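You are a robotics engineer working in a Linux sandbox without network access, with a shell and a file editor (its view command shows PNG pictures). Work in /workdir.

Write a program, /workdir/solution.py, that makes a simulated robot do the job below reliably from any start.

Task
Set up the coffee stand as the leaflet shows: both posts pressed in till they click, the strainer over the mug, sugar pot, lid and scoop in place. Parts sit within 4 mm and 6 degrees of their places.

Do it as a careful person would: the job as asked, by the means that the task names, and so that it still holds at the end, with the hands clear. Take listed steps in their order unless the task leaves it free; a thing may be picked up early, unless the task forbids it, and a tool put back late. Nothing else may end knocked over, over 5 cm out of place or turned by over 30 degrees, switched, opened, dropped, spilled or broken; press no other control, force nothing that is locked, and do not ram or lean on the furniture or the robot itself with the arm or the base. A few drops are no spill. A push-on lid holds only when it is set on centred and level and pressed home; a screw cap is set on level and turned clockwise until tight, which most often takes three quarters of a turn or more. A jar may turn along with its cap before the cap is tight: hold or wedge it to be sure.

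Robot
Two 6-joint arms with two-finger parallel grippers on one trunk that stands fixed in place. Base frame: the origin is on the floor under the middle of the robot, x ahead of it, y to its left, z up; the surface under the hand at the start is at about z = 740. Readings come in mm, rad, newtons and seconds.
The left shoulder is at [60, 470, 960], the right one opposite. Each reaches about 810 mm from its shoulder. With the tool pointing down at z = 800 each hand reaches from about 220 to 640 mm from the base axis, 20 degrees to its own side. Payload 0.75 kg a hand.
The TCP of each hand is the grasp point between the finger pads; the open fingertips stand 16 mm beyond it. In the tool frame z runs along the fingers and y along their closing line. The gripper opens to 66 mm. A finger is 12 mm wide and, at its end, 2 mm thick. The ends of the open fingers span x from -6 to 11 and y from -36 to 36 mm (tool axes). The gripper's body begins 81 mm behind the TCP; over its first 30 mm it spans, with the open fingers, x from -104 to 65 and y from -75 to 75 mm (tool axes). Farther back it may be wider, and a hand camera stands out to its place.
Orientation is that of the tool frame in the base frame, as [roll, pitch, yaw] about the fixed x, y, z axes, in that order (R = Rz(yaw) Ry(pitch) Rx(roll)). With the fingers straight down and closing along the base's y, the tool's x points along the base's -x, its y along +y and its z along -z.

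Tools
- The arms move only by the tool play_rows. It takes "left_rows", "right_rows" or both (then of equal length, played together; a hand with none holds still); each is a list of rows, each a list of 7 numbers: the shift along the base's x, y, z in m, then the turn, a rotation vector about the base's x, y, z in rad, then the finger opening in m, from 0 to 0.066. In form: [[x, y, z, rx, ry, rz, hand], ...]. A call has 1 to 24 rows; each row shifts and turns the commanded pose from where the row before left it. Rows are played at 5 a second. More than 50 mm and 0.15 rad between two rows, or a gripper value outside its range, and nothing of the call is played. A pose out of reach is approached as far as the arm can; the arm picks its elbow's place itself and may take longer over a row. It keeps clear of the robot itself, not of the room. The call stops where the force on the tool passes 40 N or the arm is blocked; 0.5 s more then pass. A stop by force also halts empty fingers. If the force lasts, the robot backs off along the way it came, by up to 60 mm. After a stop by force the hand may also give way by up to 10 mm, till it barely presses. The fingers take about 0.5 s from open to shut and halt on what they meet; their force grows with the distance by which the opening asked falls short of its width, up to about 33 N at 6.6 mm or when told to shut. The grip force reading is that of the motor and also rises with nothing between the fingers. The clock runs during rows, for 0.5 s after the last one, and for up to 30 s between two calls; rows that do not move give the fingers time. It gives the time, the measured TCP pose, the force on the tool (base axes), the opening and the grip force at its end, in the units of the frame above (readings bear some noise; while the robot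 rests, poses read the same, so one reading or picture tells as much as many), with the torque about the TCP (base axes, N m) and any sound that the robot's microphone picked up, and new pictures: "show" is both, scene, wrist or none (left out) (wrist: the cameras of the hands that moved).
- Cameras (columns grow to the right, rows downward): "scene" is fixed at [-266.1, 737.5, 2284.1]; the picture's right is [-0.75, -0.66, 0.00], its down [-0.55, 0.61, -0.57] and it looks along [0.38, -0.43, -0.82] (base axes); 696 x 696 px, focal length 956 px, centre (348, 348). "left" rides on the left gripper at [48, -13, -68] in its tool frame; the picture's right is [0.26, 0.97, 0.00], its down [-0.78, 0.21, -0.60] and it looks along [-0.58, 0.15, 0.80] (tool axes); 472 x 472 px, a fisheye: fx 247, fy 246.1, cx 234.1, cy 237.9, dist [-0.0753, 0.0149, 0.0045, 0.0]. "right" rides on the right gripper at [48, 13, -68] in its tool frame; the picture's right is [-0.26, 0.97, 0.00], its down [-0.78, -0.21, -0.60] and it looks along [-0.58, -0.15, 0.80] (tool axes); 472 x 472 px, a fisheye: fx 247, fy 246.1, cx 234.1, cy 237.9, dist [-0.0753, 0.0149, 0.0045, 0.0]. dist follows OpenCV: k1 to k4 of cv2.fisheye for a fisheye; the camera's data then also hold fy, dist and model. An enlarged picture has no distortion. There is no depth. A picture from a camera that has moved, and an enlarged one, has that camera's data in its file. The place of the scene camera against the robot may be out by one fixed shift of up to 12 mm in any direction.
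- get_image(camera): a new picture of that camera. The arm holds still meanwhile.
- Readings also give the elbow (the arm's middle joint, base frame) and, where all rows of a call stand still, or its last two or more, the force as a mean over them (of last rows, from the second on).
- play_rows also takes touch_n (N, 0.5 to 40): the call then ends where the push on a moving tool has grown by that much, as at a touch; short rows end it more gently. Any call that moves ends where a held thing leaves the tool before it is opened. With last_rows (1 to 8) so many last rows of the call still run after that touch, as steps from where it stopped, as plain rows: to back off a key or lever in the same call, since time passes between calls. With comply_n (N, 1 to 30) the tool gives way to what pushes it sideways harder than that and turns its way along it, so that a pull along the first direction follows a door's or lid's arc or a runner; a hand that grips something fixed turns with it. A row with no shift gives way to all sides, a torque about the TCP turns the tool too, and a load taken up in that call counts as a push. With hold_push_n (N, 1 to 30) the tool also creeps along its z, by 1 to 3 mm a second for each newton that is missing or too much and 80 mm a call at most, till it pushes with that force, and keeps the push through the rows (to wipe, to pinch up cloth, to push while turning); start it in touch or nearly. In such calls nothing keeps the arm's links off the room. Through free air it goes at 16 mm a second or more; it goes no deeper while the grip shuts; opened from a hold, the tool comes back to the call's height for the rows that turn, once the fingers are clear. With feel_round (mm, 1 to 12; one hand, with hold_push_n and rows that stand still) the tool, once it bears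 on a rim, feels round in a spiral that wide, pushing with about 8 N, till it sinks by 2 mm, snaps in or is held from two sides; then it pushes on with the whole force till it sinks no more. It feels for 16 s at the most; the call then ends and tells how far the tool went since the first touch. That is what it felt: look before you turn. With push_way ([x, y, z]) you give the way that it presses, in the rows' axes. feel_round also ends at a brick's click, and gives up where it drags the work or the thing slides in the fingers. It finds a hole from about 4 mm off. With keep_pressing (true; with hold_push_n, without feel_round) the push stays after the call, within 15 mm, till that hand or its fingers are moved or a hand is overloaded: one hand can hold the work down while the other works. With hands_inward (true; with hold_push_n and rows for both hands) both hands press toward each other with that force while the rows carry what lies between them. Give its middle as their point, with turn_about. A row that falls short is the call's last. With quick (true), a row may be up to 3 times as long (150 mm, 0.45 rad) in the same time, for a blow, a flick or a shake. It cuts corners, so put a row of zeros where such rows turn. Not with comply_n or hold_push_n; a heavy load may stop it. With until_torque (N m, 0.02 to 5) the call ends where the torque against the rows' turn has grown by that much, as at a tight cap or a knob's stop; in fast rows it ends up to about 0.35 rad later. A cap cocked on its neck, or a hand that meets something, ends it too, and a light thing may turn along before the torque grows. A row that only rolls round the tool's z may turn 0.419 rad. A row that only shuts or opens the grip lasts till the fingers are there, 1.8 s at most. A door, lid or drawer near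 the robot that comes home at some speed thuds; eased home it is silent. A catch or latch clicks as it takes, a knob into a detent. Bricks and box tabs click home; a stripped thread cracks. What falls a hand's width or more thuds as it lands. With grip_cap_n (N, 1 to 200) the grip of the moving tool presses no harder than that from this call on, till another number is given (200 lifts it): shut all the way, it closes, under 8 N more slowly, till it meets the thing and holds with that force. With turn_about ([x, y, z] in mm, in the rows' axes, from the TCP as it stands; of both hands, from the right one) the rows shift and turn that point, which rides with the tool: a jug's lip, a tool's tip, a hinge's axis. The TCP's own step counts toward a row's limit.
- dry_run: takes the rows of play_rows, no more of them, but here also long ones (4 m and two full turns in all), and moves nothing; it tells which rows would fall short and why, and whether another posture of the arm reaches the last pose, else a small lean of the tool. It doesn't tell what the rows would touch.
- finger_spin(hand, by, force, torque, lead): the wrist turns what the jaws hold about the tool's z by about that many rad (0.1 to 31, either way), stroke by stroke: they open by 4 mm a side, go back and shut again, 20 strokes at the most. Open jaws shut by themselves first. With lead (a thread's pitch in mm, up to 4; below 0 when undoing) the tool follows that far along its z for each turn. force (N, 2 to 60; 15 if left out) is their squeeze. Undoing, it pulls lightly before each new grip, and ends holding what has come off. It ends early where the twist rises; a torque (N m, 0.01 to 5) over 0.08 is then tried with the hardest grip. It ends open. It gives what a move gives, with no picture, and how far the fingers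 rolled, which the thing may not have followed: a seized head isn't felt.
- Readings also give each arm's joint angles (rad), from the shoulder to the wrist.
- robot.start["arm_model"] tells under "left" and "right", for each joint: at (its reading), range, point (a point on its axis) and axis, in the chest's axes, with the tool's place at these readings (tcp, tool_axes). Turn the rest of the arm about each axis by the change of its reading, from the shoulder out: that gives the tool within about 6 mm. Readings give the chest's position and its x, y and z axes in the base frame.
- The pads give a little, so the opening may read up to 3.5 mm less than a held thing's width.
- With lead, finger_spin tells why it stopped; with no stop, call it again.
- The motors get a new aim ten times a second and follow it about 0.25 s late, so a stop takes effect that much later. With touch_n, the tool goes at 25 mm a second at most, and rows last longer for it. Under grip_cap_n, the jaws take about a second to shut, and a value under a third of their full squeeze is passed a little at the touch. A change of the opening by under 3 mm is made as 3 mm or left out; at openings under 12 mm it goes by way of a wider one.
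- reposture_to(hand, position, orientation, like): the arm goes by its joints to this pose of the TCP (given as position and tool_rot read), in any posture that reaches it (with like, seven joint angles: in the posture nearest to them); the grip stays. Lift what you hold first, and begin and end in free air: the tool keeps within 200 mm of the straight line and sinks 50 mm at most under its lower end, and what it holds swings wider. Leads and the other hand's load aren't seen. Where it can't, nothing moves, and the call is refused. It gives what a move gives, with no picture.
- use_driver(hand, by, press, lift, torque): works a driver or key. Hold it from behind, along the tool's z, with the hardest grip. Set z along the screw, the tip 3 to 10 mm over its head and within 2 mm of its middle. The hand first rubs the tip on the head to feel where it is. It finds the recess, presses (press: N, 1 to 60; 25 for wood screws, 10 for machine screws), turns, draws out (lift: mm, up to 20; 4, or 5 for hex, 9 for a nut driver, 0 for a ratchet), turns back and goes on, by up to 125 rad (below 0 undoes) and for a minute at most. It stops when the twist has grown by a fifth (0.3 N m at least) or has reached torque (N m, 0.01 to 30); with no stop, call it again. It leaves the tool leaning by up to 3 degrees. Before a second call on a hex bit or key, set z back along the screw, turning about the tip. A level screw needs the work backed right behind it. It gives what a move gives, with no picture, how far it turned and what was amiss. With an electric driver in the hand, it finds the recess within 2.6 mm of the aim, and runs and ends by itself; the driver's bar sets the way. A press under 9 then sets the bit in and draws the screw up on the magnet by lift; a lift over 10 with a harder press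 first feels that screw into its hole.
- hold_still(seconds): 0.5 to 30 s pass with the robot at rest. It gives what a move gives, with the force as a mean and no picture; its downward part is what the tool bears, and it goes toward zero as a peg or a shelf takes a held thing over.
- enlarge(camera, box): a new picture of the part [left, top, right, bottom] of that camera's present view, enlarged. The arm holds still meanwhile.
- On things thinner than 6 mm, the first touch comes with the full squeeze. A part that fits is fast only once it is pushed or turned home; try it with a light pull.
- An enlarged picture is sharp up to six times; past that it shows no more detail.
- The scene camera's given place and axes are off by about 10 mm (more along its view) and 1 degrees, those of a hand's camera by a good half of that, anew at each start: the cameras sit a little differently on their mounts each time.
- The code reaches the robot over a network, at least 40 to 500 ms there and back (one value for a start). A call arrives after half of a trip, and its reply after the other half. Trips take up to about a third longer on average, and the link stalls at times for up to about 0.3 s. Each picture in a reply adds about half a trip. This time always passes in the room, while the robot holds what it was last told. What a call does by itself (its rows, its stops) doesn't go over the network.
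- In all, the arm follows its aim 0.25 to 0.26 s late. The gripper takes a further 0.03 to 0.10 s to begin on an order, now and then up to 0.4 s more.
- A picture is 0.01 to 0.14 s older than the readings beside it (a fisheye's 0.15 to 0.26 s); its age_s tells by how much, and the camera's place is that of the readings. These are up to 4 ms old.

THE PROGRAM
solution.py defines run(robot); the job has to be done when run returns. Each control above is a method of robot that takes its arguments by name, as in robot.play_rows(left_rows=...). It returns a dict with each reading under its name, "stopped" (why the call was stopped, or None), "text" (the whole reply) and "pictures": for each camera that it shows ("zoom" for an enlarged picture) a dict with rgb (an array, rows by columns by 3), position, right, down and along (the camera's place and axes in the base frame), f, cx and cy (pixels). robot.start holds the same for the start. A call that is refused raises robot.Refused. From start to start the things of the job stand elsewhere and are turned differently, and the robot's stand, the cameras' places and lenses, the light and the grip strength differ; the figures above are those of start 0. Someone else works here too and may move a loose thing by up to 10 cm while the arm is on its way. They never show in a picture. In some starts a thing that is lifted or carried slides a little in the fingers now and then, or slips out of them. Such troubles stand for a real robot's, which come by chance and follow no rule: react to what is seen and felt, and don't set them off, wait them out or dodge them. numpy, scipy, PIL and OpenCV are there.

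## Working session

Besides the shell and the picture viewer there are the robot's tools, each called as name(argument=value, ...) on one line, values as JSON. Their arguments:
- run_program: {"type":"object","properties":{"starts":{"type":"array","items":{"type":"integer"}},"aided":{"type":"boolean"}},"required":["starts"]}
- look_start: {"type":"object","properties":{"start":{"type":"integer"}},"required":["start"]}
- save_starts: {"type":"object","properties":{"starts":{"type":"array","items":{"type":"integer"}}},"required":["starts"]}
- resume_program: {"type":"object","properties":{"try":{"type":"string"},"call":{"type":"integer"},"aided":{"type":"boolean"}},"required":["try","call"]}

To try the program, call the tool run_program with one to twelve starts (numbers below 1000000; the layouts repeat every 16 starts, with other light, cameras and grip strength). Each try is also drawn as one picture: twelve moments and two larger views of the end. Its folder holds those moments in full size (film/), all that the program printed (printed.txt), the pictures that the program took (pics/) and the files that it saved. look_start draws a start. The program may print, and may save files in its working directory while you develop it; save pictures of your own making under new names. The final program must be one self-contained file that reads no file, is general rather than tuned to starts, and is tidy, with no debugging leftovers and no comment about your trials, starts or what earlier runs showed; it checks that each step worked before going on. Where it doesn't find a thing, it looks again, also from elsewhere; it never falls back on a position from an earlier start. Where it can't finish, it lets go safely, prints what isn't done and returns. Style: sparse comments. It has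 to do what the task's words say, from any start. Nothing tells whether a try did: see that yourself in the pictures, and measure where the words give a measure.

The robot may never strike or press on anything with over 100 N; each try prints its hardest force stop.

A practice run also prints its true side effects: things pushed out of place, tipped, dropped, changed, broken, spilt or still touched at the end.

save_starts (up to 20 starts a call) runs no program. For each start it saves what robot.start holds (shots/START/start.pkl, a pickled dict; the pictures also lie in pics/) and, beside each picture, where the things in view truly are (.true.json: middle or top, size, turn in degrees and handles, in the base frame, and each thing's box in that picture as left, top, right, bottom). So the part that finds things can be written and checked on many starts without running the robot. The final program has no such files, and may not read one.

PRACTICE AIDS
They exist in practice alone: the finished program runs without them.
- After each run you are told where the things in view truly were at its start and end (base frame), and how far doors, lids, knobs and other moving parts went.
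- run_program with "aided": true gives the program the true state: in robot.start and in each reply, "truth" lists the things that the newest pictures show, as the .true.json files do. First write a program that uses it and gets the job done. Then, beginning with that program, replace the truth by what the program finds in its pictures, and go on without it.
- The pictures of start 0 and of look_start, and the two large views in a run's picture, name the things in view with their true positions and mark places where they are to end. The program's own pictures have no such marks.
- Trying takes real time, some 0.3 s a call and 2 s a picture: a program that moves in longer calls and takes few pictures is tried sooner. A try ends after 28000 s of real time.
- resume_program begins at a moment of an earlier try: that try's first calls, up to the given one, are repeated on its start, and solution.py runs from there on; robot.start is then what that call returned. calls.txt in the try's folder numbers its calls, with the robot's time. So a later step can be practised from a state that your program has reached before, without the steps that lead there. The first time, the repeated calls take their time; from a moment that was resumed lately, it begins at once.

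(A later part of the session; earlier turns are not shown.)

```bash
cd /workdir && cat src/f_world.py
```

```text
# ---------------------------------------------------------------- what is where

ARM_DOUBT = np.r_[np.array([1.0, 0.9, 0.9, 2, 2, 2.2]) * DEG, 5, 5, 5, np.full(3, 0.45 * DEG)]
TABLE_TONE = np.array([130, 160, 173])


class Thing:
    """A part or an obstacle. T is its pose in the room or, while it is held, in the tool's frame."""

    def __init__(self, name, kind, slot):
        self.name, self.kind, self.slot = name, kind, slice(slot, slot + 6)
        self.T, self.rest, self.holder = None, None, None
        self.support, self.seat, self.depth, self.grip = None, None, 0.0, None
        self.last, self.quality, self.fast, self.fallen = None, 0.0, False, False

    @property
    def pose(self):
        return self.holder.tool @ self.T if self.holder else self.T

    @property
    def middle(self):
        return apply(self.pose, self.kind.mid)

    @property
    def cloud(self):
        return apply(self.pose, self.kind.cloud)

    def level(self):
        """Lays it on its rest, which fixes its height and tilt."""
        if self.rest is not None:
            self.T = flat_pose(*self.T[:2, 3], 0, yaw_of(self.T @ inv(self.rest))) @ self.rest


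class World:
    """A Kalman filter over both arms' calibration and the poses of all things."""

    def __init__(self, arms):
        self.arms = arms
        kinds = dict(base=BASE, leaflet=LEAFLET, block=BLOCK, beaker=BEAKER, rest=REST, mug=MUG, pot=POT, lid=LID,
                     scoop=SCOOP, post_a=POST, post_b=POST, yoke=YOKE, strainer=STRAINER)
        self.things = [Thing(name, kind, 24 + 6 * k) for k, (name, kind) in enumerate(kinds.items())]
        vars(self).update({thing.name: thing for thing in self.things})
        self.P = np.diag(np.r_[ARM_DOUBT, ARM_DOUBT, np.ones(6 * len(kinds))] ** 2)

    def known(self, *but):
        return [thing for thing in self.things if thing.T is not None and thing not in but]

    def tie(self, index, H, sigmas):
        """Makes these states follow H times the others, give or take sigmas."""
        rows = H @ self.P
        own = rows @ H.T + np.diag(np.square(sigmas))
        self.P[index], self.P[:, index] = rows, rows.T
        self.P[index, index] = own

    def put(self, thing, T, doubt=(3, 3, 3, 0.03, 0.03, 0.05), rest=None, holder=None, support=None, by=None):
        """Sets a pose anew; the doubt counts against its support, or against the arm by which it is known."""
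        thing.T, thing.rest, thing.holder, thing.support = T, rest, holder, support
        thing.seat = inv(support.T) @ T if support else None
        H = np.zeros((6, len(self.P)))
        if support:
            H[:, support.slot] = np.eye(6)
            H[:3, support.slot][:, 3:] = np.cross(np.eye(3), T[:3, 3] - support.T[:3, 3]).T
        elif by:
            first = 12 * self.arms.index(by)
            H[:, first:first + 6] = by.jacobian(by.q, T[:3, 3])
        self.tie(thing.slot, H, doubt)

    def slacken(self, thing, by):
        """Leaves room for a thing to have shifted and turned: a held one between the pads."""
        A = np.eye(6)
        A[:3, 3:] = np.cross(np.eye(3), thing.T[:3, 3] * bool(thing.holder)).T
        self.P[thing.slot, thing.slot] += A @ np.diag(np.square(by)) @ A.T

    def loosen(self, thing, by=(0.4, 0.4, 0.4, 0.004, 0.004, 0.004)):
        """Leaves room for the arm's own small errors, which change from one posture to the next."""
        if thing.support and thing.support.T is not None:
            self.put(thing, thing.support.T @ thing.seat, (1, 1, 0.5, 0.01, 0.01, 0.03), thing.rest, support=thing.support)
        self.P[thing.slot, thing.slot] += np.diag(np.square(by))
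        if thing.rest is not None:
            thing.level()
            self.tie(slice(thing.slot.start + 2, thing.slot.start + 5), np.zeros((3, len(self.P))), [0.7, 0.004, 0.004])

    def drift(self, arm):
        first = 12 * self.arms.index(arm)
        self.P[first:first + 6, first:first + 6] += np.diag(np.square([0.001, 0.0015, 0.0015, 0.002, 0.002, 0.002]))

    def reseat(self):
        for thing in self.known():
            if thing.support and thing.support.T is not None:
                thing.T = thing.support.pose @ thing.seat

    def slopes(self, view, thing, point):
        """How the thing's pose against the camera changes with the filter's state."""
        H = np.zeros((6, len(self.P)))
        first, R = 12 * self.arms.index(view.arm), view.tool[:3, :3]
        if thing and not thing.holder:
            H[:, first:first + 6] = -view.arm.jacobian(view.q, point)
        H[:3, first + 6:first + 9] = -R
        H[:, first + 9:first + 12] = -np.vstack([np.cross(R.T, point - view.eye).T, R])
        if thing:
            H[:, thing.slot] = np.kron(np.eye(2), R if thing.holder else np.eye(3))
        return H

    def absorb(self, H, S, change, cov):
        gain = self.P @ H.T @ np.linalg.inv(S)
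        self.P = self.P - gain @ (S - cov) @ gain.T
        self.P = (self.P + self.P.T) / 2
        step = gain @ change
        for arm, x in zip(self.arms, step[:24].reshape(2, 12)):
            arm.offsets, arm.camera = arm.offsets + x[:6], nudged(arm.camera, x[6:])
        for thing in self.known():
            thing.T = nudged(thing.T, step[thing.slot])

    def scenery(self, view, *but):
        """The bodies that may hide a thing or show behind it."""
        bodies = [(fingers(round(view.opening, 1)), view.tool), (PLATFORM.shape, np.eye(4))]
        for thing in self.known(*but):
            if not thing.holder or thing.holder is view.arm:
                bodies.append((thing.kind.shape, view.tool @ thing.T if thing.holder else thing.T))
        return bodies

    def sight_fingers(self, view):
        """Calibrates the camera's place on the hand."""
        view.locate()
        H = self.slopes(view, None, view.tool[:3, 3])
        S = H @ self.P @ H.T + np.diag(np.square([0.15, 0.15, 0.15, 0.004, 0.004, 0.004]))
        tips, fits = fingers(round(view.opening, 1), 0, 30), []
        depth = math.sqrt(view.T[:3, 2] @ S[:3, :3] @ view.T[:3, 2])
        for k in (-1.6, -0.8, 0, 0.8, 1.6) if depth > 1 else (0,):
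            T = shifted(view.tool, view.T[:3, 2] * k * depth)
            if depth > 1:
                T = slide(view, tips, T, [], 4 * depth)[0]
            for reaches in ((14, 8), (5, 3)):
                fit = refine(view, tips, T, view.tool, S, [(fingers(round(view.opening, 1), 30), T)], reaches)
                T = fit.T
            fits.append(fit)
        fit = max(fits, key=lambda f: f.quality)
        if fit.quality > 0.45:
            self.absorb(H, S, between(view.tool, fit.T), fit.cov)
        return fit.quality

    def predict(self, view, thing):
        """Where the view should show the thing, the slopes of that, and its covariance."""
        view.locate()
        T = view.tool @ thing.T if thing.holder else thing.T
        H = self.slopes(view, thing, T[:3, 3])
        sight = apply(T, thing.kind.mid) - view.eye
        blur = norm(sight) / view.f
        floor = np.diag(np.square(np.r_[np.full(3, 0.05 + 0.2 * blur), np.full(3, (0.1 + 0.3 * blur) / thing.kind.radius)]))
        floor[:3, :3] += np.outer(sight, sight) * ((0.2 + 0.3 * blur) / thing.kind.radius) ** 2
        return T, H, H @ self.P @ H.T + floor

    def match(self, view, thing, starts=()):
        """The best fit of the thing near where it is expected."""
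        T, _, S = self.predict(view, thing)
        others = self.scenery(view, thing)
        scale = view.f / max(30.0, (apply(T, thing.kind.mid) - view.eye) @ view.T[:3, 2])
        doubt = math.sqrt(np.trace(S[:3, :3]) / 2 + np.trace(S[3:, 3:]) * norm(thing.kind.mid) ** 2 / 3)
        starts = list(starts) or [T]
        if doubt * scale > 4:
            starts.append(slide(view, thing.kind.shape, starts[0], others, 3 * doubt)[0])
        reaches = (22, 12, 7, 4) if doubt * scale > 8 else (12, 7, 4) if doubt * scale > 2 else (7, 4, 3)
        fits = [refine(view, thing.kind.shape, start, T, S, others, reaches) for start in starts]
        return max(fits, key=lambda f: f.quality * min(1.0, f.cover / 25))

    def sight(self, view, thing, starts=(), least=0.5):
        """Takes in what the view shows of the thing. True: seen. False: not where it was. None: hidden."""
        self.loosen(thing)
        fit = self.match(view, thing, starts)
        if fit.quality < 0.8 and fit.cover >= 12 and not starts:
            before, level = self.P.copy(), thing.rest is not None
            self.slacken(thing, (3, 3, 1, 0.005, 0.005, 0.06) if level else (2, 2, 2, 0.04, 0.04, 0.06))
            second = self.match(view, thing)
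            if second.quality > max(fit.quality + 0.12, 0.6) and second.cover > 0.7 * fit.cover:
                fit = second
            else:
                self.P = before
        thing.quality = fit.quality
        thing.fit = fit  # dbg
        if fit.cover < 12:
            return None
        T, H, S = self.predict(view, thing)
        change = between(T, fit.T)
        if fit.quality < least or change @ np.linalg.solve(S, change) > 40:
            return False
        self.absorb(H, S, change, fit.cov)
        if thing.support and thing.support.T is not None:
            thing.seat = inv(thing.support.T) @ thing.T
        self.reseat()
        return True

    def turn_over(self, view, thing):
        """Tells whether a lying thing shows its other side, and if so lays it that way."""
        plain, before = self.match(view, thing), (thing.T, thing.rest)
        thing.T, thing.rest = (T @ pose(rot_z(PI)) for T in before)
        if plain.cover > 60 and self.match(view, thing).quality > plain.quality + 0.15:
            return True
        thing.T, thing.rest = before
        return False

    def aim_handle(self, thing, views):
        """Turns a round thing so that its handle lies where the views show it, and tells how plain that is."""
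        yaws = wrap(np.arange(72) * 5 * DEG)
        spine = np.vstack([apply(part.at, np.outer([0.4, 1, 1.6], part.mid)) for part in thing.kind.handle])
        spine = np.vstack([spine @ rot_z(yaw).T for yaw in yaws])
        score = np.zeros(len(yaws))
        for view in views:
            T = self.predict(view, thing)[0]
            P = apply(T, spine)
            uv, far = view.project(P), np.linalg.norm(P - view.eye, axis=1)
            clear = cast([(thing.kind.shape[:1], T)] + self.scenery(view, thing), view.eye, unit(P - view.eye))[0] > far - 2
            value = (view.score(uv, thing.kind.handle[0].paint[0]) - 0.3) * clear * view.inside(uv)
            score += value.reshape(len(yaws), -1).mean(1)
        score = (2 * score + np.roll(score, 1) + np.roll(score, -1)) / 4
        if score.max() > score[0] + 0.12:
            thing.T = thing.T @ pose(rot_z(yaws[score.argmax()]))
            thing.seat = inv(thing.support.T) @ thing.T if thing.support else None
            axis = np.r_[0, 0, 0, thing.T[:3, 2]]
            self.P[thing.slot, thing.slot] += np.outer(axis, axis) * 0.1 ** 2
        return score.max()

    def unexplained(self, view, thing):
        """For each pixel, how far no known thing accounts for it (0 to 1)."""
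        view.locate()
        grid = np.arange(2, view.size, 4.0)
        uv = np.stack(np.meshgrid(grid, grid), -1).reshape(-1, 2)
        bodies = self.scenery(view, thing)
        _, paint, _, owner = cast(bodies, view.eye, view.rays(uv))
        ground = view.on_plane(uv, TABLE_Z + 20)
        blind = (owner == 0) | (owner == 1) | (np.abs(ground[:, 0] - 560) > 440) | (np.abs(ground[:, 1] + 50) > 720)
        blind |= np.isin(owner, [k for k, (shape, _) in enumerate(bodies) if shape is LEAFLET.shape])

        def spread(mask):
            mask = cv2.dilate(mask.reshape(len(grid), -1).astype(np.uint8), np.ones((3, 3), np.uint8))
            return cv2.resize(mask, (view.size, view.size), interpolation=cv2.INTER_NEAREST)

        taken = spread(blind).astype(np.float32)
        for p in set(paint[owner > 1]):
            suits = view.S[..., p] if p != STEEL else 1 - view.S[..., [WOOD, PINE, RED]].max(-1)
            taken = np.maximum(taken, spread((paint == p) & (owner > 1)) * cv2.dilate(suits, np.ones((3, 3), np.uint8)))
        return 1 - taken

    def candidates(self, view, thing, rests, near):
        """Poses at which the thing's colours lie on unexplained pixels, as (score, pose, rest)."""
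        kind, free, found = thing.kind, self.unexplained(view, thing), []
        mask = cv2.morphologyEx((view.S[..., kind.paint] * free > 0.5).astype(np.uint8), cv2.MORPH_CLOSE, np.ones((5, 5)))
        _, _, stats, centres = cv2.connectedComponentsWithStats(mask)
        for k, rest in itertools.product(np.argsort(-stats[1:, 4])[:5] + 1, rests):
            spot = view.on_plane(centres[k:k + 1], apply(rest, kind.mid)[2])[0]
            span = kind.radius * view.f / norm(spot - view.eye) / (unit(spot - view.eye) @ view.T[:3, 2]) ** 2
            if 0.03 * span ** 2 + 15 < stats[k, 4] < 25 * span ** 2 and (near is None or norm((spot - near)[:2]) < 200):
                count = 1 if kind.fold == 0 and tilt_of(rest) < 0.1 else 24 // max(1, kind.fold)
                yaws = np.arange(count) * 2 * PI / max(1, kind.fold) / count
                found += correlate(view, free, kind, rest, spot, yaws, span, stats[k])
        return sorted(found, key=lambda c: -c[0])

    def find(self, thing, views, rests=None, near=None, doubt=(8, 8, 1, 0.01, 0.01, 0.2), least=1.0):
        """Searches the views for the thing and, where it is found, takes it into the filter."""
        before, best = (dict(vars(thing)), self.P.copy()), (least, None)
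        for view in views:
            tried = []
            for score, T, rest in self.candidates(view, thing, rests or thing.kind.rests, near):
                if score + 0.95 < best[0] or len(tried) == 3:
                    break
                if all((np.abs(between(T, U)) > [12, 12, 12, 0.5, 0.5, 0.5]).any() for U in tried):
                    tried.append(T)
                    self.put(thing, T, doubt, rest if doubt[2] <= 1 else None)
                    fit = self.match(view, thing)
                    best = max(best, (score + fit.quality * min(1.0, fit.cover / 30), (fit.T, thing.rest, view)),
                               key=lambda b: b[0])
            if best[0] > 1.62:
                break
        if best[1]:
            T, rest, first = best[1]
            self.put(thing, T, (40, 40, *doubt[2:]), rest)
            if self.sight(first, thing, [T], 0.35):
                thing.worth = best[0]  # dbg
                for view in views:
                    if view is not first:
                        self.sight(view, thing)
                if thing.kind.handle:
                    self.aim_handle(thing, views)
                return True
        vars(thing).update(before[0])
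        self.P = before[1]
        return False

    def find_seated(self, thing, views, spots, least=0.62):
        """Tries each of the spots for the thing, and takes it to be in the one that fits best."""
        def seat(spot):
            self.put(thing, spot.T, (1, 1, 1, 0.02, 0.02, 0.1), support=spot.support)
            fits = [self.match(view, thing) for view in views]
            return sum(f.quality * f.cover for f in fits) / (10 + sum(f.cover for f in fits))

        scores = [seat(spot) for spot in spots]
        note("  seated", thing.name, np.round(scores, 2).tolist())
        if max(scores, default=0) < least:
            thing.T = thing.support = None
            return False
        spot = spots[np.argmax(scores)]
        seat(spot)
        thing.depth = spot.depth
        return True

    def sockets(self, *supports):
        """The free holes of the peg block and of the base that take a post."""
        spots = [Spot(flat_pose(x, 0, BLOCK_TOP - PEG), self.block, PEG) for x in BLOCK_SPOTS]
        spots += [Spot(flat_pose(*hole, BASE_TOP - PEG), self.base, PEG) for hole in POST_SPOTS]
        feet = [thing.T[:3, 3] for thing in self.known() if thing.kind in (POST, SCOOP) and not thing.holder]
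        return [spot for spot in spots if spot.support in supports and spot.support.T is not None
                and all(norm(spot.T[:3, 3] - foot) > 15 for foot in feet)]

    def look_for(self, thing, views, near=None, least=1.0):
        """Searches the views for a thing, where things of its kind lie at first."""
        if thing is self.leaflet:
            return self.find_leaflet(views)
        if thing.kind is POST:
            return self.find_seated(thing, views, self.sockets(self.block))
        if thing is self.yoke:
            return self.find(thing, views, None, near, (8, 8, 8, 0.15, 0.15, 0.2), least)
        if thing is not self.strainer:
            return self.find(thing, views, thing.kind.rests[:1], near, least=least)
        self.beaker.T, beaker = None, self.beaker.T
        found = self.find(thing, views, [pose(p=(0, 0, TABLE_Z + BEAKER_TOP))], near, least=least)
        self.beaker.T = beaker
        if found:
            self.put(self.beaker, flat_pose(*thing.T[:2, 3], TABLE_Z))
            thing.depth = SOCK
        return found

    def find_all(self, views):
        """Searches the views for all that is not known yet, the big things first."""
        for thing in (self.base, self.leaflet, self.block, self.post_a, self.post_b, self.yoke, self.strainer, self.pot,
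                      self.lid, self.mug, self.rest, self.scoop):
            if thing.T is None:
                self.look_for(thing, views)

    def find_leaflet(self, views):
        """Tries the tent card's white face at all places along the back of the table."""
        u, v = (a.ravel() for a in np.meshgrid(np.linspace(-0.08, 1.08, 12), np.linspace(-1.08, 1.08, 22)))
        face = np.c_[130 * (u - 1), 210 * v, TABLE_Z + 266 * u]
        sign = np.where((u > 0) & (u < 1) & (np.abs(v) < 1), 1.0, -3.0)
        shifts = np.array(list(itertools.product(range(740, 1000, 15), range(-400, 500, 25), [0])))
        yaws = np.arange(-40, 41, 4) * DEG
        score = np.zeros((len(yaws), len(shifts)))
        for view in views:
            view.locate()
            white = cv2.dilate(view.S[..., WHITE], np.ones((3, 3), np.uint8))
            value = (white - 0.35) * (view.S[..., BLACK] < 0.5)
            for k, yaw in enumerate(yaws):
                uv = view.project(face @ rot_z(yaw).T + shifts[:, None])
                ij = np.clip(uv.astype(int), 0, view.size - 1)
                score[k] += (value[ij[..., 1], ij[..., 0]] * view.inside(uv)) @ sign
        k, n = np.unravel_index(score.argmax(), score.shape)
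        self.leaflet.worth = score.max()  # dbg
        if score.max() > 25:
            self.put(self.leaflet, flat_pose(*shifts[n, :2], TABLE_Z, yaws[k]), rest=LEAFLET.rests[0])
        return self.leaflet.T is not None


def correlate(view, free, kind, rest, spot, yaws, span, blob):
    """Slides the kind's picture, at each yaw, over a blob and gives the best place for each."""
    cell = max(1.0, span / 18)
    half, home = 23, view.project(spot)
    reach = int(min(22, max(blob[2:4]) / 2 / cell * 0.6 + 6 + 10 * (blob[4] < 0.3 * span ** 2)))
    grid = np.arange(-half - reach, half + reach + 1) * cell
    uv = home + np.stack(np.meshgrid(grid, grid), -1)
    ij = np.clip(uv.astype(int), 0, view.size - 1)
    valid = (free[ij[..., 1], ij[..., 0]] * view.inside(uv, 0)).astype(np.float32)
    S = view.S[ij[..., 1], ij[..., 0]]
    D, found = view.rays(uv[reach:-reach, reach:-reach].reshape(-1, 2)), []

    size = (fft.next_fast_len(len(grid), True),) * 2
    spectra = fft.rfft2(np.moveaxis(np.dstack([S, np.ones_like(valid)]), -1, 0) * valid, size)

    def total(*terms):
        product = sum(spectrum * fft.rfft2(mask.astype(np.float32), size).conj() for spectrum, mask in terms)
        return fft.irfft2(product, size)[:2 * reach + 1, :2 * reach + 1]

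    for yaw in yaws:
        T = pose(rot_z(yaw) @ rest[:3, :3])
        T[:3, 3] = spot - T[:3, :3] @ kind.mid
        _, paint, _, owner = cast([(kind.shape, T)], view.eye, D)
        paint = np.where(owner == 0, paint, -1).reshape(2 * half + 1, -1)
        inside = (paint >= 0).astype(np.uint8)
        if inside.sum() < 10:
            continue
        ring = cv2.dilate(inside, np.ones((5, 5), np.uint8)) - inside
        score = total(*[(1.6 * spectra[p] - 0.6 * spectra[-1], paint == p) for p in set(paint[paint >= 0])])
        score /= 0.3 * inside.sum() + 0.7 * total((spectra[-1], inside))
        _, best, _, corner = cv2.minMaxLoc(score - total((spectra[kind.paint], ring)) / ring.sum())
        there = view.on_plane([home + (np.array(corner) - reach) * cell], spot[2])[0]
        found.append((best, shifted(T, there - spot), rest))
    return found


def balance_white(arm, views):
    """Scales the camera's colours so that the table has its usual tone."""
    pixels = np.vstack([view.raw[:view.size // 2:4, ::4].reshape(-1, 3) for view in views]).astype(np.float32)
    blue = pixels[(pixels[:, 2] > 1.12 * pixels[:, 0]) & (pixels[:, 2] > 0.92 * pixels[:, 1]) & (pixels[:, 1] > 60)]
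    if len(blue) > 500:
        arm.white = TABLE_TONE / np.median(blue, 0)
    for view in views:
        view.develop()
```

```bash
cd /workdir && cat src/g_plan.py
```

```text
# ---------------------------------------------------------------- grips

LEANS = np.array([0, 10, 20, 28, 35, 41, 46, 51, -10, -20, -28, -35, -41, -46, -51]) * DEG
ALL_LEANS = np.r_[LEANS, np.array([62, 75, 90, 110, 130, -62, -75, -90, -110, -130]) * DEG]
HAND_CORNERS = np.vstack([list(itertools.product(*limits.T)) for limits in HAND_BOXES])
HAND_PROBES = np.array([(x, y, -72) for x in (-26, 26) for y in range(-77, 78, 22)] + [(x, y, -93) for y in (-24, 0, 24)
                       for x in (-50, -72, -94, -116)] + [(x, y, -68) for x in (45, 67) for y in (-25, 0, 25)], np.float32)


class Grip:
    """The tool's pose in a part's frame, the width there, the opening to come with, and the way back till clear."""

    def __init__(self, G, width, opening, cost, standoff):
        self.G, self.width, self.opening, self.cost, self.standoff = G, width, opening, cost, standoff


def pinches(kind, centre, closing, down, width, depth, cost=0.0, leans=LEANS, spare=8.0, askew=0):
    """Grips across width whose fingertips reach depth past the centre, the tool leaning about the closing line.

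    With askew there are also grips tipped sideways by that many degrees, which right the part as they shut."""
    grips, opening, centre = [], min(OPEN, width + 2 * spare), np.array(centre, float)
    for lean, flip in itertools.product(leans, (1, -1)):
        y, z = flip * closing, rotv(closing * lean) @ down
        reach = min(TIP, (depth - 5 * abs(math.sin(lean))) / max(math.cos(lean), 1e-3))
        G = pose(np.array([np.cross(y, z), y, z]).T, centre + z * (reach - TIP) - 2 * np.cross(y, z))
        P = apply(inv(G), kind.cloud)
        free = finger_gap(np.vstack([P, P + 12 * Z]), opening).min() > 2 and finger_gap(P, width).min() > -2.5
        if reach > -1 and (free or kind is BASE) and body_gap(P).min() > 8:
            lane = (np.abs(P[:, 0]) < 25) & (np.abs(P[:, 1]) < opening / 2 + 15)
            standoff = max(30.0, TIP + 14 - P[lane, 2].min())
            grips.append(Grip(G, width, opening, cost, standoff))
            for tip in (askew, -askew) if askew and abs(lean) < 0.85 else ():
                swing = pose(rotv(np.cross(closing, down) * tip * DEG), centre - 1.5 * down) @ pose(p=-centre)
                grips.append(Grip(swing @ G, width, opening, cost + 2.5, standoff))
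    return grips


def around(degrees):
    return rot_z(degrees * DEG)[:, 0]


@functools.lru_cache(None)
def grips_of(kind):
    pinch, sets = functools.partial(pinches, kind), []
    if kind is BASE:
        sets = [pinch((MUG_SPOT[0], side * 42.3, 22), Y, -Z, 28, 3, spare=7) for side in (1, -1)]
        sets += [pinch((POT_SPOT[0], -49.6, 22), Y, -Z, 13, 3, 0.6, spare=7),
                 pinch((111.6, POT_SPOT[1], 22), X, -Z, 13, 3, 0.9, spare=7)]
    elif kind is MUG:
        sets = [pinch(42 * Z, around(a), -Z, 55.5, 15, abs(a) / 150, ALL_LEANS) for a in range(-60, 61, 15)]
        sets += [pinch(26.6 * around(a) + 50 * Z, around(a), -Z, 3, 7, 2, spare=7) for a in range(-45, 226, 15)]
    elif kind is POT:
        sets = [pinch(33 * Z, X, -Z, 49, 14, 0, ALL_LEANS, askew=10), pinch((23.4, 0, 41), X, -Z, 2.5, 7, 2, spare=7)]
    elif kind is LID:
        sets = [pinch(21 * Z, X, -Z, 15.8, 6, 0, ALL_LEANS, 7, 14)]
    elif kind is POST:
        sets = [pinch(z * Z, X, -Z, 17.2, 16, cost, ALL_LEANS) for z, cost in ((116, 0), (132, 0.3))]
        sets += [pinch(z * Z, X, Y, 17.2, 8, 0.8) for z in (80, 115)]
    elif kind is SCOOP:
        rolls = ((0, 5.2, 7), (12, 4.6, 5), (-12, 4.6, 5), (22, 3.7, 4.5), (-22, 3.7, 4.5), (32, 2.6, 4), (-32, 2.6, 4))
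        sets = [pinch(z * Z, around(a + b), around(a + b + 90), 12, depth, abs(z - 45) / 60 + (a / 18) ** 2, spare=spare)
                for z in (12, 32, 45, 58) for a, depth, spare in rolls for b in (0, 180)]
        sets += [pinch(89 * Z, X, -Z, 30, 12, 0.3, LEANS[np.abs(LEANS) < 0.75])]
        sets += [pinch(89 * Z, rot_y(a * DEG)[:, 0], side * Y, 30, 5.2, 1.5 + (side < 0), spare=7)
                 for a in (0, 20, -20, 40, -40, 55, -55) for side in (1, -1)]
    elif kind is YOKE:
        sets = [pinch(33.3 * around(a) + 6 * Z, around(a), -Z, 11.5, 4, 0.2 + abs(a - 90) / 60) for a in (90, 65, 115, 50, 130)]
        sets += [pinch((x, 0, 6), Y, -Z, 32, 4, (x - 50) / 50) for x in (54, 66)] + [pinch((51.8, 0, 6), X, -Z, 48.5, 4, 0.3)]
    elif kind is STRAINER:
        sets = [pinch((0, -62, 6), rot_y(a * DEG)[:, 0], -rot_y(a * DEG)[:, 2], 11.4, 12, abs(a) / 40, ALL_LEANS)
                for a in (0, 15, -15, 30, -30, 45, -45)]
    return sum(sets, [])


@functools.lru_cache(None)
def pin_grips():
    """Grips on a post's pin with the fingertips just over its shoulder."""
    return pinches(POST, (SHOULDER + 6) * Z, X, -Z, 9.8, 5)


def symmetries(kind):
    count = kind.fold or 36
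    return np.array([pose(rot_z(2 * PI * k / count)) for k in range(count)])


# ---------------------------------------------------------------- room to move

def headroom(tools, opening):
    """How high the fingertips and the rest of the hand stay over the table."""
    up, height = tools[..., 2, :3], tools[..., 2, 3] - TABLE_Z
    tips = np.minimum(7.9 * up[..., 0], -2.2 * up[..., 0]) - np.abs(up[..., 1]) * (opening / 2 + 1) + TIP * up[..., 2]
    return height + tips, height + (up @ HAND_CORNERS.T).min(-1)


def strain(arm, tools):
    """What these tool poses cost the arm; inf where it cannot work."""
    q = arm.solve(tools)
    cost = ((np.maximum(1.05 - q[..., 2], 0) / 0.36) ** 2 + 0.15 * q[..., 3] ** 2 + 1.6 * (1 + tools[..., 2, 2])
            + (np.maximum(0.75 - q[..., 4], 0) / 0.4) ** 2 + (np.maximum(np.abs(q[..., 5]) - 2.2, 0) / 0.6) ** 2
            + (np.maximum(q[..., 4] - 1.85, 0) / 0.3) ** 2)
    return np.where(within(q, np.array([0.1, 0.05, 0.14, 0.2, 0.07, 0.17])), cost, np.inf)


class Room:
    """The obstacles as points."""

    def __init__(self, world, *but):
        self.points = np.vstack([PLATFORM.cloud] + [thing.cloud for thing in world.known(*but) if not thing.holder])
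        self.tree = cKDTree(self.points)

    def heights(self):
        heights = np.full((256, 400), TABLE_Z - 9, np.float32)
        np.maximum.at(heights, self.cells(self.points), self.points[:, 2])
        return cv2.dilate(heights, cv2.getStructuringElement(cv2.MORPH_CROSS, (3, 3)))

    @staticmethod
    def cells(P):
        return np.clip(P[..., 0] / 4, 0, 255).astype(int), np.clip(P[..., 1] / 4 + 200, 0, 399).astype(int)

    def blocked(self, tools):
        """A quick test of many tool poses for those whose hand is plainly in something."""
        P = HAND_PROBES @ tools[:, :3, :3].transpose(0, 2, 1) + tools[:, None, :3, 3]
        return (P[..., 2] < self.heights[self.cells(P)] + 6).any(1)

    def hand_gap(self, arm, q, opening):
        """The least room left around the fingers and, with an allowance, around the hand and forearm."""
        _, joints, T = arm.frames(q + arm.offsets)
        P = apply(inv(T), self.points[self.tree.query_ball_point(apply(T, -90 * Z), 175)])
        gap = min(40.0, finger_gap(P, opening).min(), body_gap(P).min() - 7) if len(P) else 40.0
        forearm = np.linspace(joints[2], joints[3], 10)
        return min(gap, self.tree.query(forearm, distance_upper_bound=100)[0].min() - 38)

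    def gap(self, arm, q, opening, load=None):
        """The same in travel, where the table and the load count too."""
        T = arm.tool_at(q)
        gap = min(self.hand_gap(arm, q, opening), *headroom(T, opening))
        if load is not None:
            P = apply(T, load)
            gap = min(gap, self.tree.query(P, distance_upper_bound=40)[0].min(), P[:, 2].min() - TABLE_Z)
        return gap


def find_way(world, arm, goal):
    """The lowest free joint path to goal: up, across and down. What is held upright stays so."""
    room, held = Room(world), arm.held
    load = apply(held.T, held.kind.cloud[::len(held.kind.cloud) // 250 + 1]) if held else None
    opening = arm.opening if held else max(arm.opening, arm.grip)
    A, B = arm.tool, arm.tool_at(goal)
    count = math.ceil(max(np.abs(goal - arm.q) * [600, 600, 500, 200, 200, 130]) / 16) + 2
    joints = np.linspace(arm.q, goal, count)
    across = np.array([arm.tool_at(q) for q in joints])
    wrists = across[:, :3, 3] - HAND * across[:, :3, 2]
    upright = held and max(tilt_of(A @ held.T), tilt_of(B @ held.T)) < 0.3
    if upright:
        ups = np.linspace((A @ held.T)[:3, 2], (B @ held.T)[:3, 2], count)
        across = np.array([pose(turn_between((T @ held.T)[:3, 2], unit(up)) @ T[:3, :3]) for T, up in zip(across, ups)])
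    ends = [room.gap(arm, q, opening, load) for q in (arm.q, goal)]
    best = (-np.inf, None)
    for level in (0, 800, 825, 855, 890, 930, 970, 1010, 1060, 1120, 1180):
        heights = np.linspace(max(A[2, 3], level), max(B[2, 3], level), count)
        if level and level < min(A[2, 3], B[2, 3]):
            continue
        up, down = np.arange(A[2, 3], heights[0] - 1, 15), np.arange(B[2, 3], heights[-1] - 1, 15)[::-1]
        k = np.r_[[0] * len(up), np.arange(count), [count - 1] * len(down)].astype(int)
        T, W = across[k], wrists[k] - arm.shoulder
        W[:, 2] = np.r_[up, heights, down] - HAND * T[:, 2, 2] - arm.shoulder[2]
        W[:, :2] *= np.minimum(1, np.sqrt(np.maximum(599 ** 2 - W[:, 2] ** 2, 1)) / np.hypot(W[:, 0], W[:, 1]))[:, None]
        T[:, :3, 3] = arm.shoulder + W + HAND * T[:, :3, 2]
        path = arm.solve(T)
        path[:, 3:] = joints[k, 3:] + wrap(path[:, 3:] - joints[k, 3:])
        path = np.clip(path, np.minimum(LOW, arm.q), np.maximum(HIGH, arm.q))
        if np.isnan(path).any() or np.abs(np.diff(path, axis=0)).max() > 0.6:
            continue
        gaps = np.array([room.gap(arm, q, opening, load) for q in path])
        first, last = len(up), len(up) + count - 1
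        run = np.arange(len(path)) * min(5.0, 0.3 * (norm(B[:3, 3] - A[:3, 3]) + 100 * norm(between(A, B)[3:])) / count)
        need = np.minimum(20, np.minimum(min(gaps[first], 20) + run - run[first], min(gaps[last], 20) + run[last] - run)) - 3
        need[:first + 1], need[last:] = min(ends[0], 9) - 3, min(ends[1], 9) - 3
        spare = (gaps - need).min()
        if spare >= 0:
            return path[1:]
        best = max(best, (spare if gaps[first + 1:last].min(initial=9) > 4 else -np.inf, path[1:]), key=lambda b: b[0])
    if best[0] < -9:
        raise Setback("no free way for the %s arm" % arm.side)
    return best[1]


# ---------------------------------------------------------------- routes

REGRIP = 3.0


class Spot:
    """A place for a part, given in its support's frame; depth is how far the part sinks into it."""

    def __init__(self, seat, support=None, depth=0.0, toll=0.0, clicks=False):
        self.seat, self.support, self.depth, self.toll, self.clicks = seat, support, depth, toll, clicks

    @property
    def T(self):
        return self.support.T @ self.seat if self.support else self.seat

    @property
    def lift(self):
        return self.depth + (14 if self.depth else 24)

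    @property
    def guides(self):
        """The things by which the spot is aimed at."""
        return [thing for thing in (self.support.support, self.support) if thing] if self.support else []

    def turns(self, toll):
        return [Spot(self.seat @ pose(rot_z(a * DEG)), self.support, self.depth, toll) for a in range(15, 360, 15)]

    def holds(self, thing, mm=3.5, degrees=5.5):
        T, fold = inv(self.T) @ thing.pose, thing.kind.fold
        twist = abs(wrap(yaw_of(T) * fold)) / max(1, fold)
        return norm(T[:3, 3]) < mm and tilt_of(T) < 5 * DEG and twist < degrees * DEG


class Bridge(Spot):
    """The yoke's place, on the shoulders of the two posts as they stand."""

    def __init__(self, base, posts):
        super().__init__(np.eye(4), base, 14.0)
        self.posts = posts

    @property
    def T(self):
        a, b = (apply(post.T, (SHOULDER + 8) * Z) for post in self.posts)
        return flat_pose(*((a + b) / 2 - 8 * Z), math.atan2(b[1] - a[1], b[0] - a[0]))

    @property
    def guides(self):
        return [self.support] + self.posts


def table_spots(world, thing, room):
    """Free places on the table, at several yaws, where the thing can wait for a new grip."""
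    kind = thing.kind
    grid = np.array(list(itertools.product(range(270, 640, 25), range(-330, 440, 25))), float)
    free = cKDTree(room.points[:, :2]).query(grid)[0] - norm(np.ptp(kind.hull @ kind.rests[0][:2, :3].T, axis=0)) / 2.3
    reach = np.array([np.linalg.norm(grid - arm.shoulder[:2], axis=1) for arm in world.arms])
    merit = np.where(free > 18, np.minimum(free, 60), -np.inf)
    places = []
    for far in (reach.max(0), reach.max(0), reach.max(0), np.maximum(reach[0], 430), np.maximum(reach[1], 430)):
        score = merit - 0.5 * far - 0.05 * np.linalg.norm(grid - thing.middle[:2], axis=1)
        if np.isfinite(score.max()):
            places.append(grid[score.argmax()])
            merit[np.linalg.norm(grid - places[-1], axis=1) < 80] = -np.inf
    spots = []
    for place, rest in itertools.product(places, kind.rests):
        round_ = kind.fold == 0 and tilt_of(rest) < 0.1
        for yaw in [0] if round_ else range(0, 360 // max(1, kind.fold), 30):
            T = flat_pose(*place, 0, yaw * DEG) @ rest
            spots.append(Spot(shifted(T, (place[0], place[1], 0) - apply(T, kind.mid) * [1, 1, 0])))
    return spots


def grip_costs(world, room, spots, tools, grips):
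    """For each arm, spot, symmetry and grip: the cost of coming, gripping and lifting there."""
    width, standoff, price = np.array([((g.opening + g.width) / 2, g.standoff, g.cost) for g in grips]).T
    tips, body = headroom(tools, width)
    cost = np.full((2, *tips.shape), np.inf, np.float32)
    n, s, k = np.nonzero((tips > -1) & (body > 11) & (tools[..., 2, 2] < 0.1))
    poses = np.repeat(tools[None, n, s, k], 3, 0)
    poses[1, :, :3, 3] -= poses[1, :, :3, 2] * standoff[k, None]
    poses[2, :, 2, 3] += np.array([spot.lift for spot in spots])[n]
    for a, arm in enumerate(world.arms):
        i = np.flatnonzero(np.linalg.norm(poses[0, :, :3, 3] - HAND * poses[0, :, :3, 2] - arm.shoulder, axis=1) < 600)
        i = i[~room.blocked(poses[0, i]) & ~room.blocked(poses[1, i])]
        cost[a, n[i], s[i], k[i]] = strain(arm, poses[:, i]).max(0)
    return cost + (price / 2 + 0.06 * np.maximum(22 - body, 0)).astype(np.float32)


class Leg:
    """One carry: an arm takes a part at the tool pose pick and leaves it at spot, with the tool at drop."""

    def __init__(self, cost, arm, grip, pick, spot, drop):
        self.cost, self.arm, self.grip, self.pick, self.spot, self.drop = cost, arm, grip, pick, spot, drop


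def find_route(world, thing, goals, stops, shunned=(), grips=None, least_gap=2.5):
    """The first leg of the cheapest chain of carries that brings the thing to a goal, with new grips at stops."""
    room, grips = Room(world, thing), list(grips or grips_of(thing.kind))
    count = len(grips)
    if thing.holder:
        grips.append(Grip(inv(thing.T), thing.grip.width, thing.grip.opening, 0, thing.grip.standoff))
    spots = [Spot(thing.pose, None, thing.depth)] + goals + stops
    tools = np.array([s.T for s in spots])[:, None, None] @ symmetries(thing.kind)[:, None] @ np.array([g.G for g in grips])
    cost = grip_costs(world, room, spots, tools, grips)
    for arm, T in shunned:
        cost[world.arms.index(arm)] += 3 * (np.abs(tools - T) < [0.2, 0.2, 0.2, 25]).all((-1, -2))
    checked = np.zeros(cost.shape, bool)
    if thing.holder:
        cost[:, 0], checked[:, 0] = np.inf, True
        cost[world.arms.index(thing.holder), 0, 0, -1] = 0
    least, tolls = cost.min(2), np.array([s.toll for s in spots], np.float32)
    used = np.flatnonzero(np.isfinite(least).sum(1).max(0) > 1)
    fresh = np.where(used == count, np.inf, 0).astype(np.float32)
    for _ in range(600 if len(used) else 0):
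        table = least[:, :, used]
        values = [np.where((np.arange(len(spots)) - 1) % len(spots) < len(goals), tolls, np.inf)]
        for _ in range(3 if stops else 0):
            onward = (table + values[-1][:, None]).min(1, keepdims=True) + fresh
            values.append(np.minimum(values[-1], (table + onward).min((0, 2)) + tolls + REGRIP))
            values[-1][0] = np.inf
        chain, node, total = [], 0, None
        while not 0 < node <= len(goals):
            arrive = table + values.pop()[:, None]
            options = table[:, node] + arrive.min(1) + (fresh if node else 0)
            a, k = np.unravel_index(options.argmin(), options.shape)
            if not np.isfinite(options[a, k]):
                return None
            total, after = total or float(options[a, k]), arrive[a, :, k].argmin()
            chain += [(a, n, cost[a, n, :, used[k]].argmin(), used[k]) for n in (node, after)]
            node = after
        if all(checked[index] for index in chain):
            return Leg(total, world.arms[chain[0][0]], grips[chain[0][3]], tools[chain[0][1:]], spots[chain[1][1]],
                       tools[chain[1][1:]])
        for index in {index for index in chain if not checked[index]}:
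            a, n, _, k = index
            arm, T, grip = world.arms[a], tools[index[1:]], grips[k]
            poses = [shifted(T, -T[:3, 2] * grip.standoff * part) for part in (0, 0.5, 1)] + [shifted(T, spots[n].lift * Z)]
            gap = min(room.hand_gap(arm, q, grip.opening) for q in arm.solve(np.array(poses)))
            cost[index] += 0.15 * max(12 - gap, 0) if gap > least_gap else np.inf
            checked[index], least[a, n, k] = True, cost[a, n, :, k].min()
    return None
```

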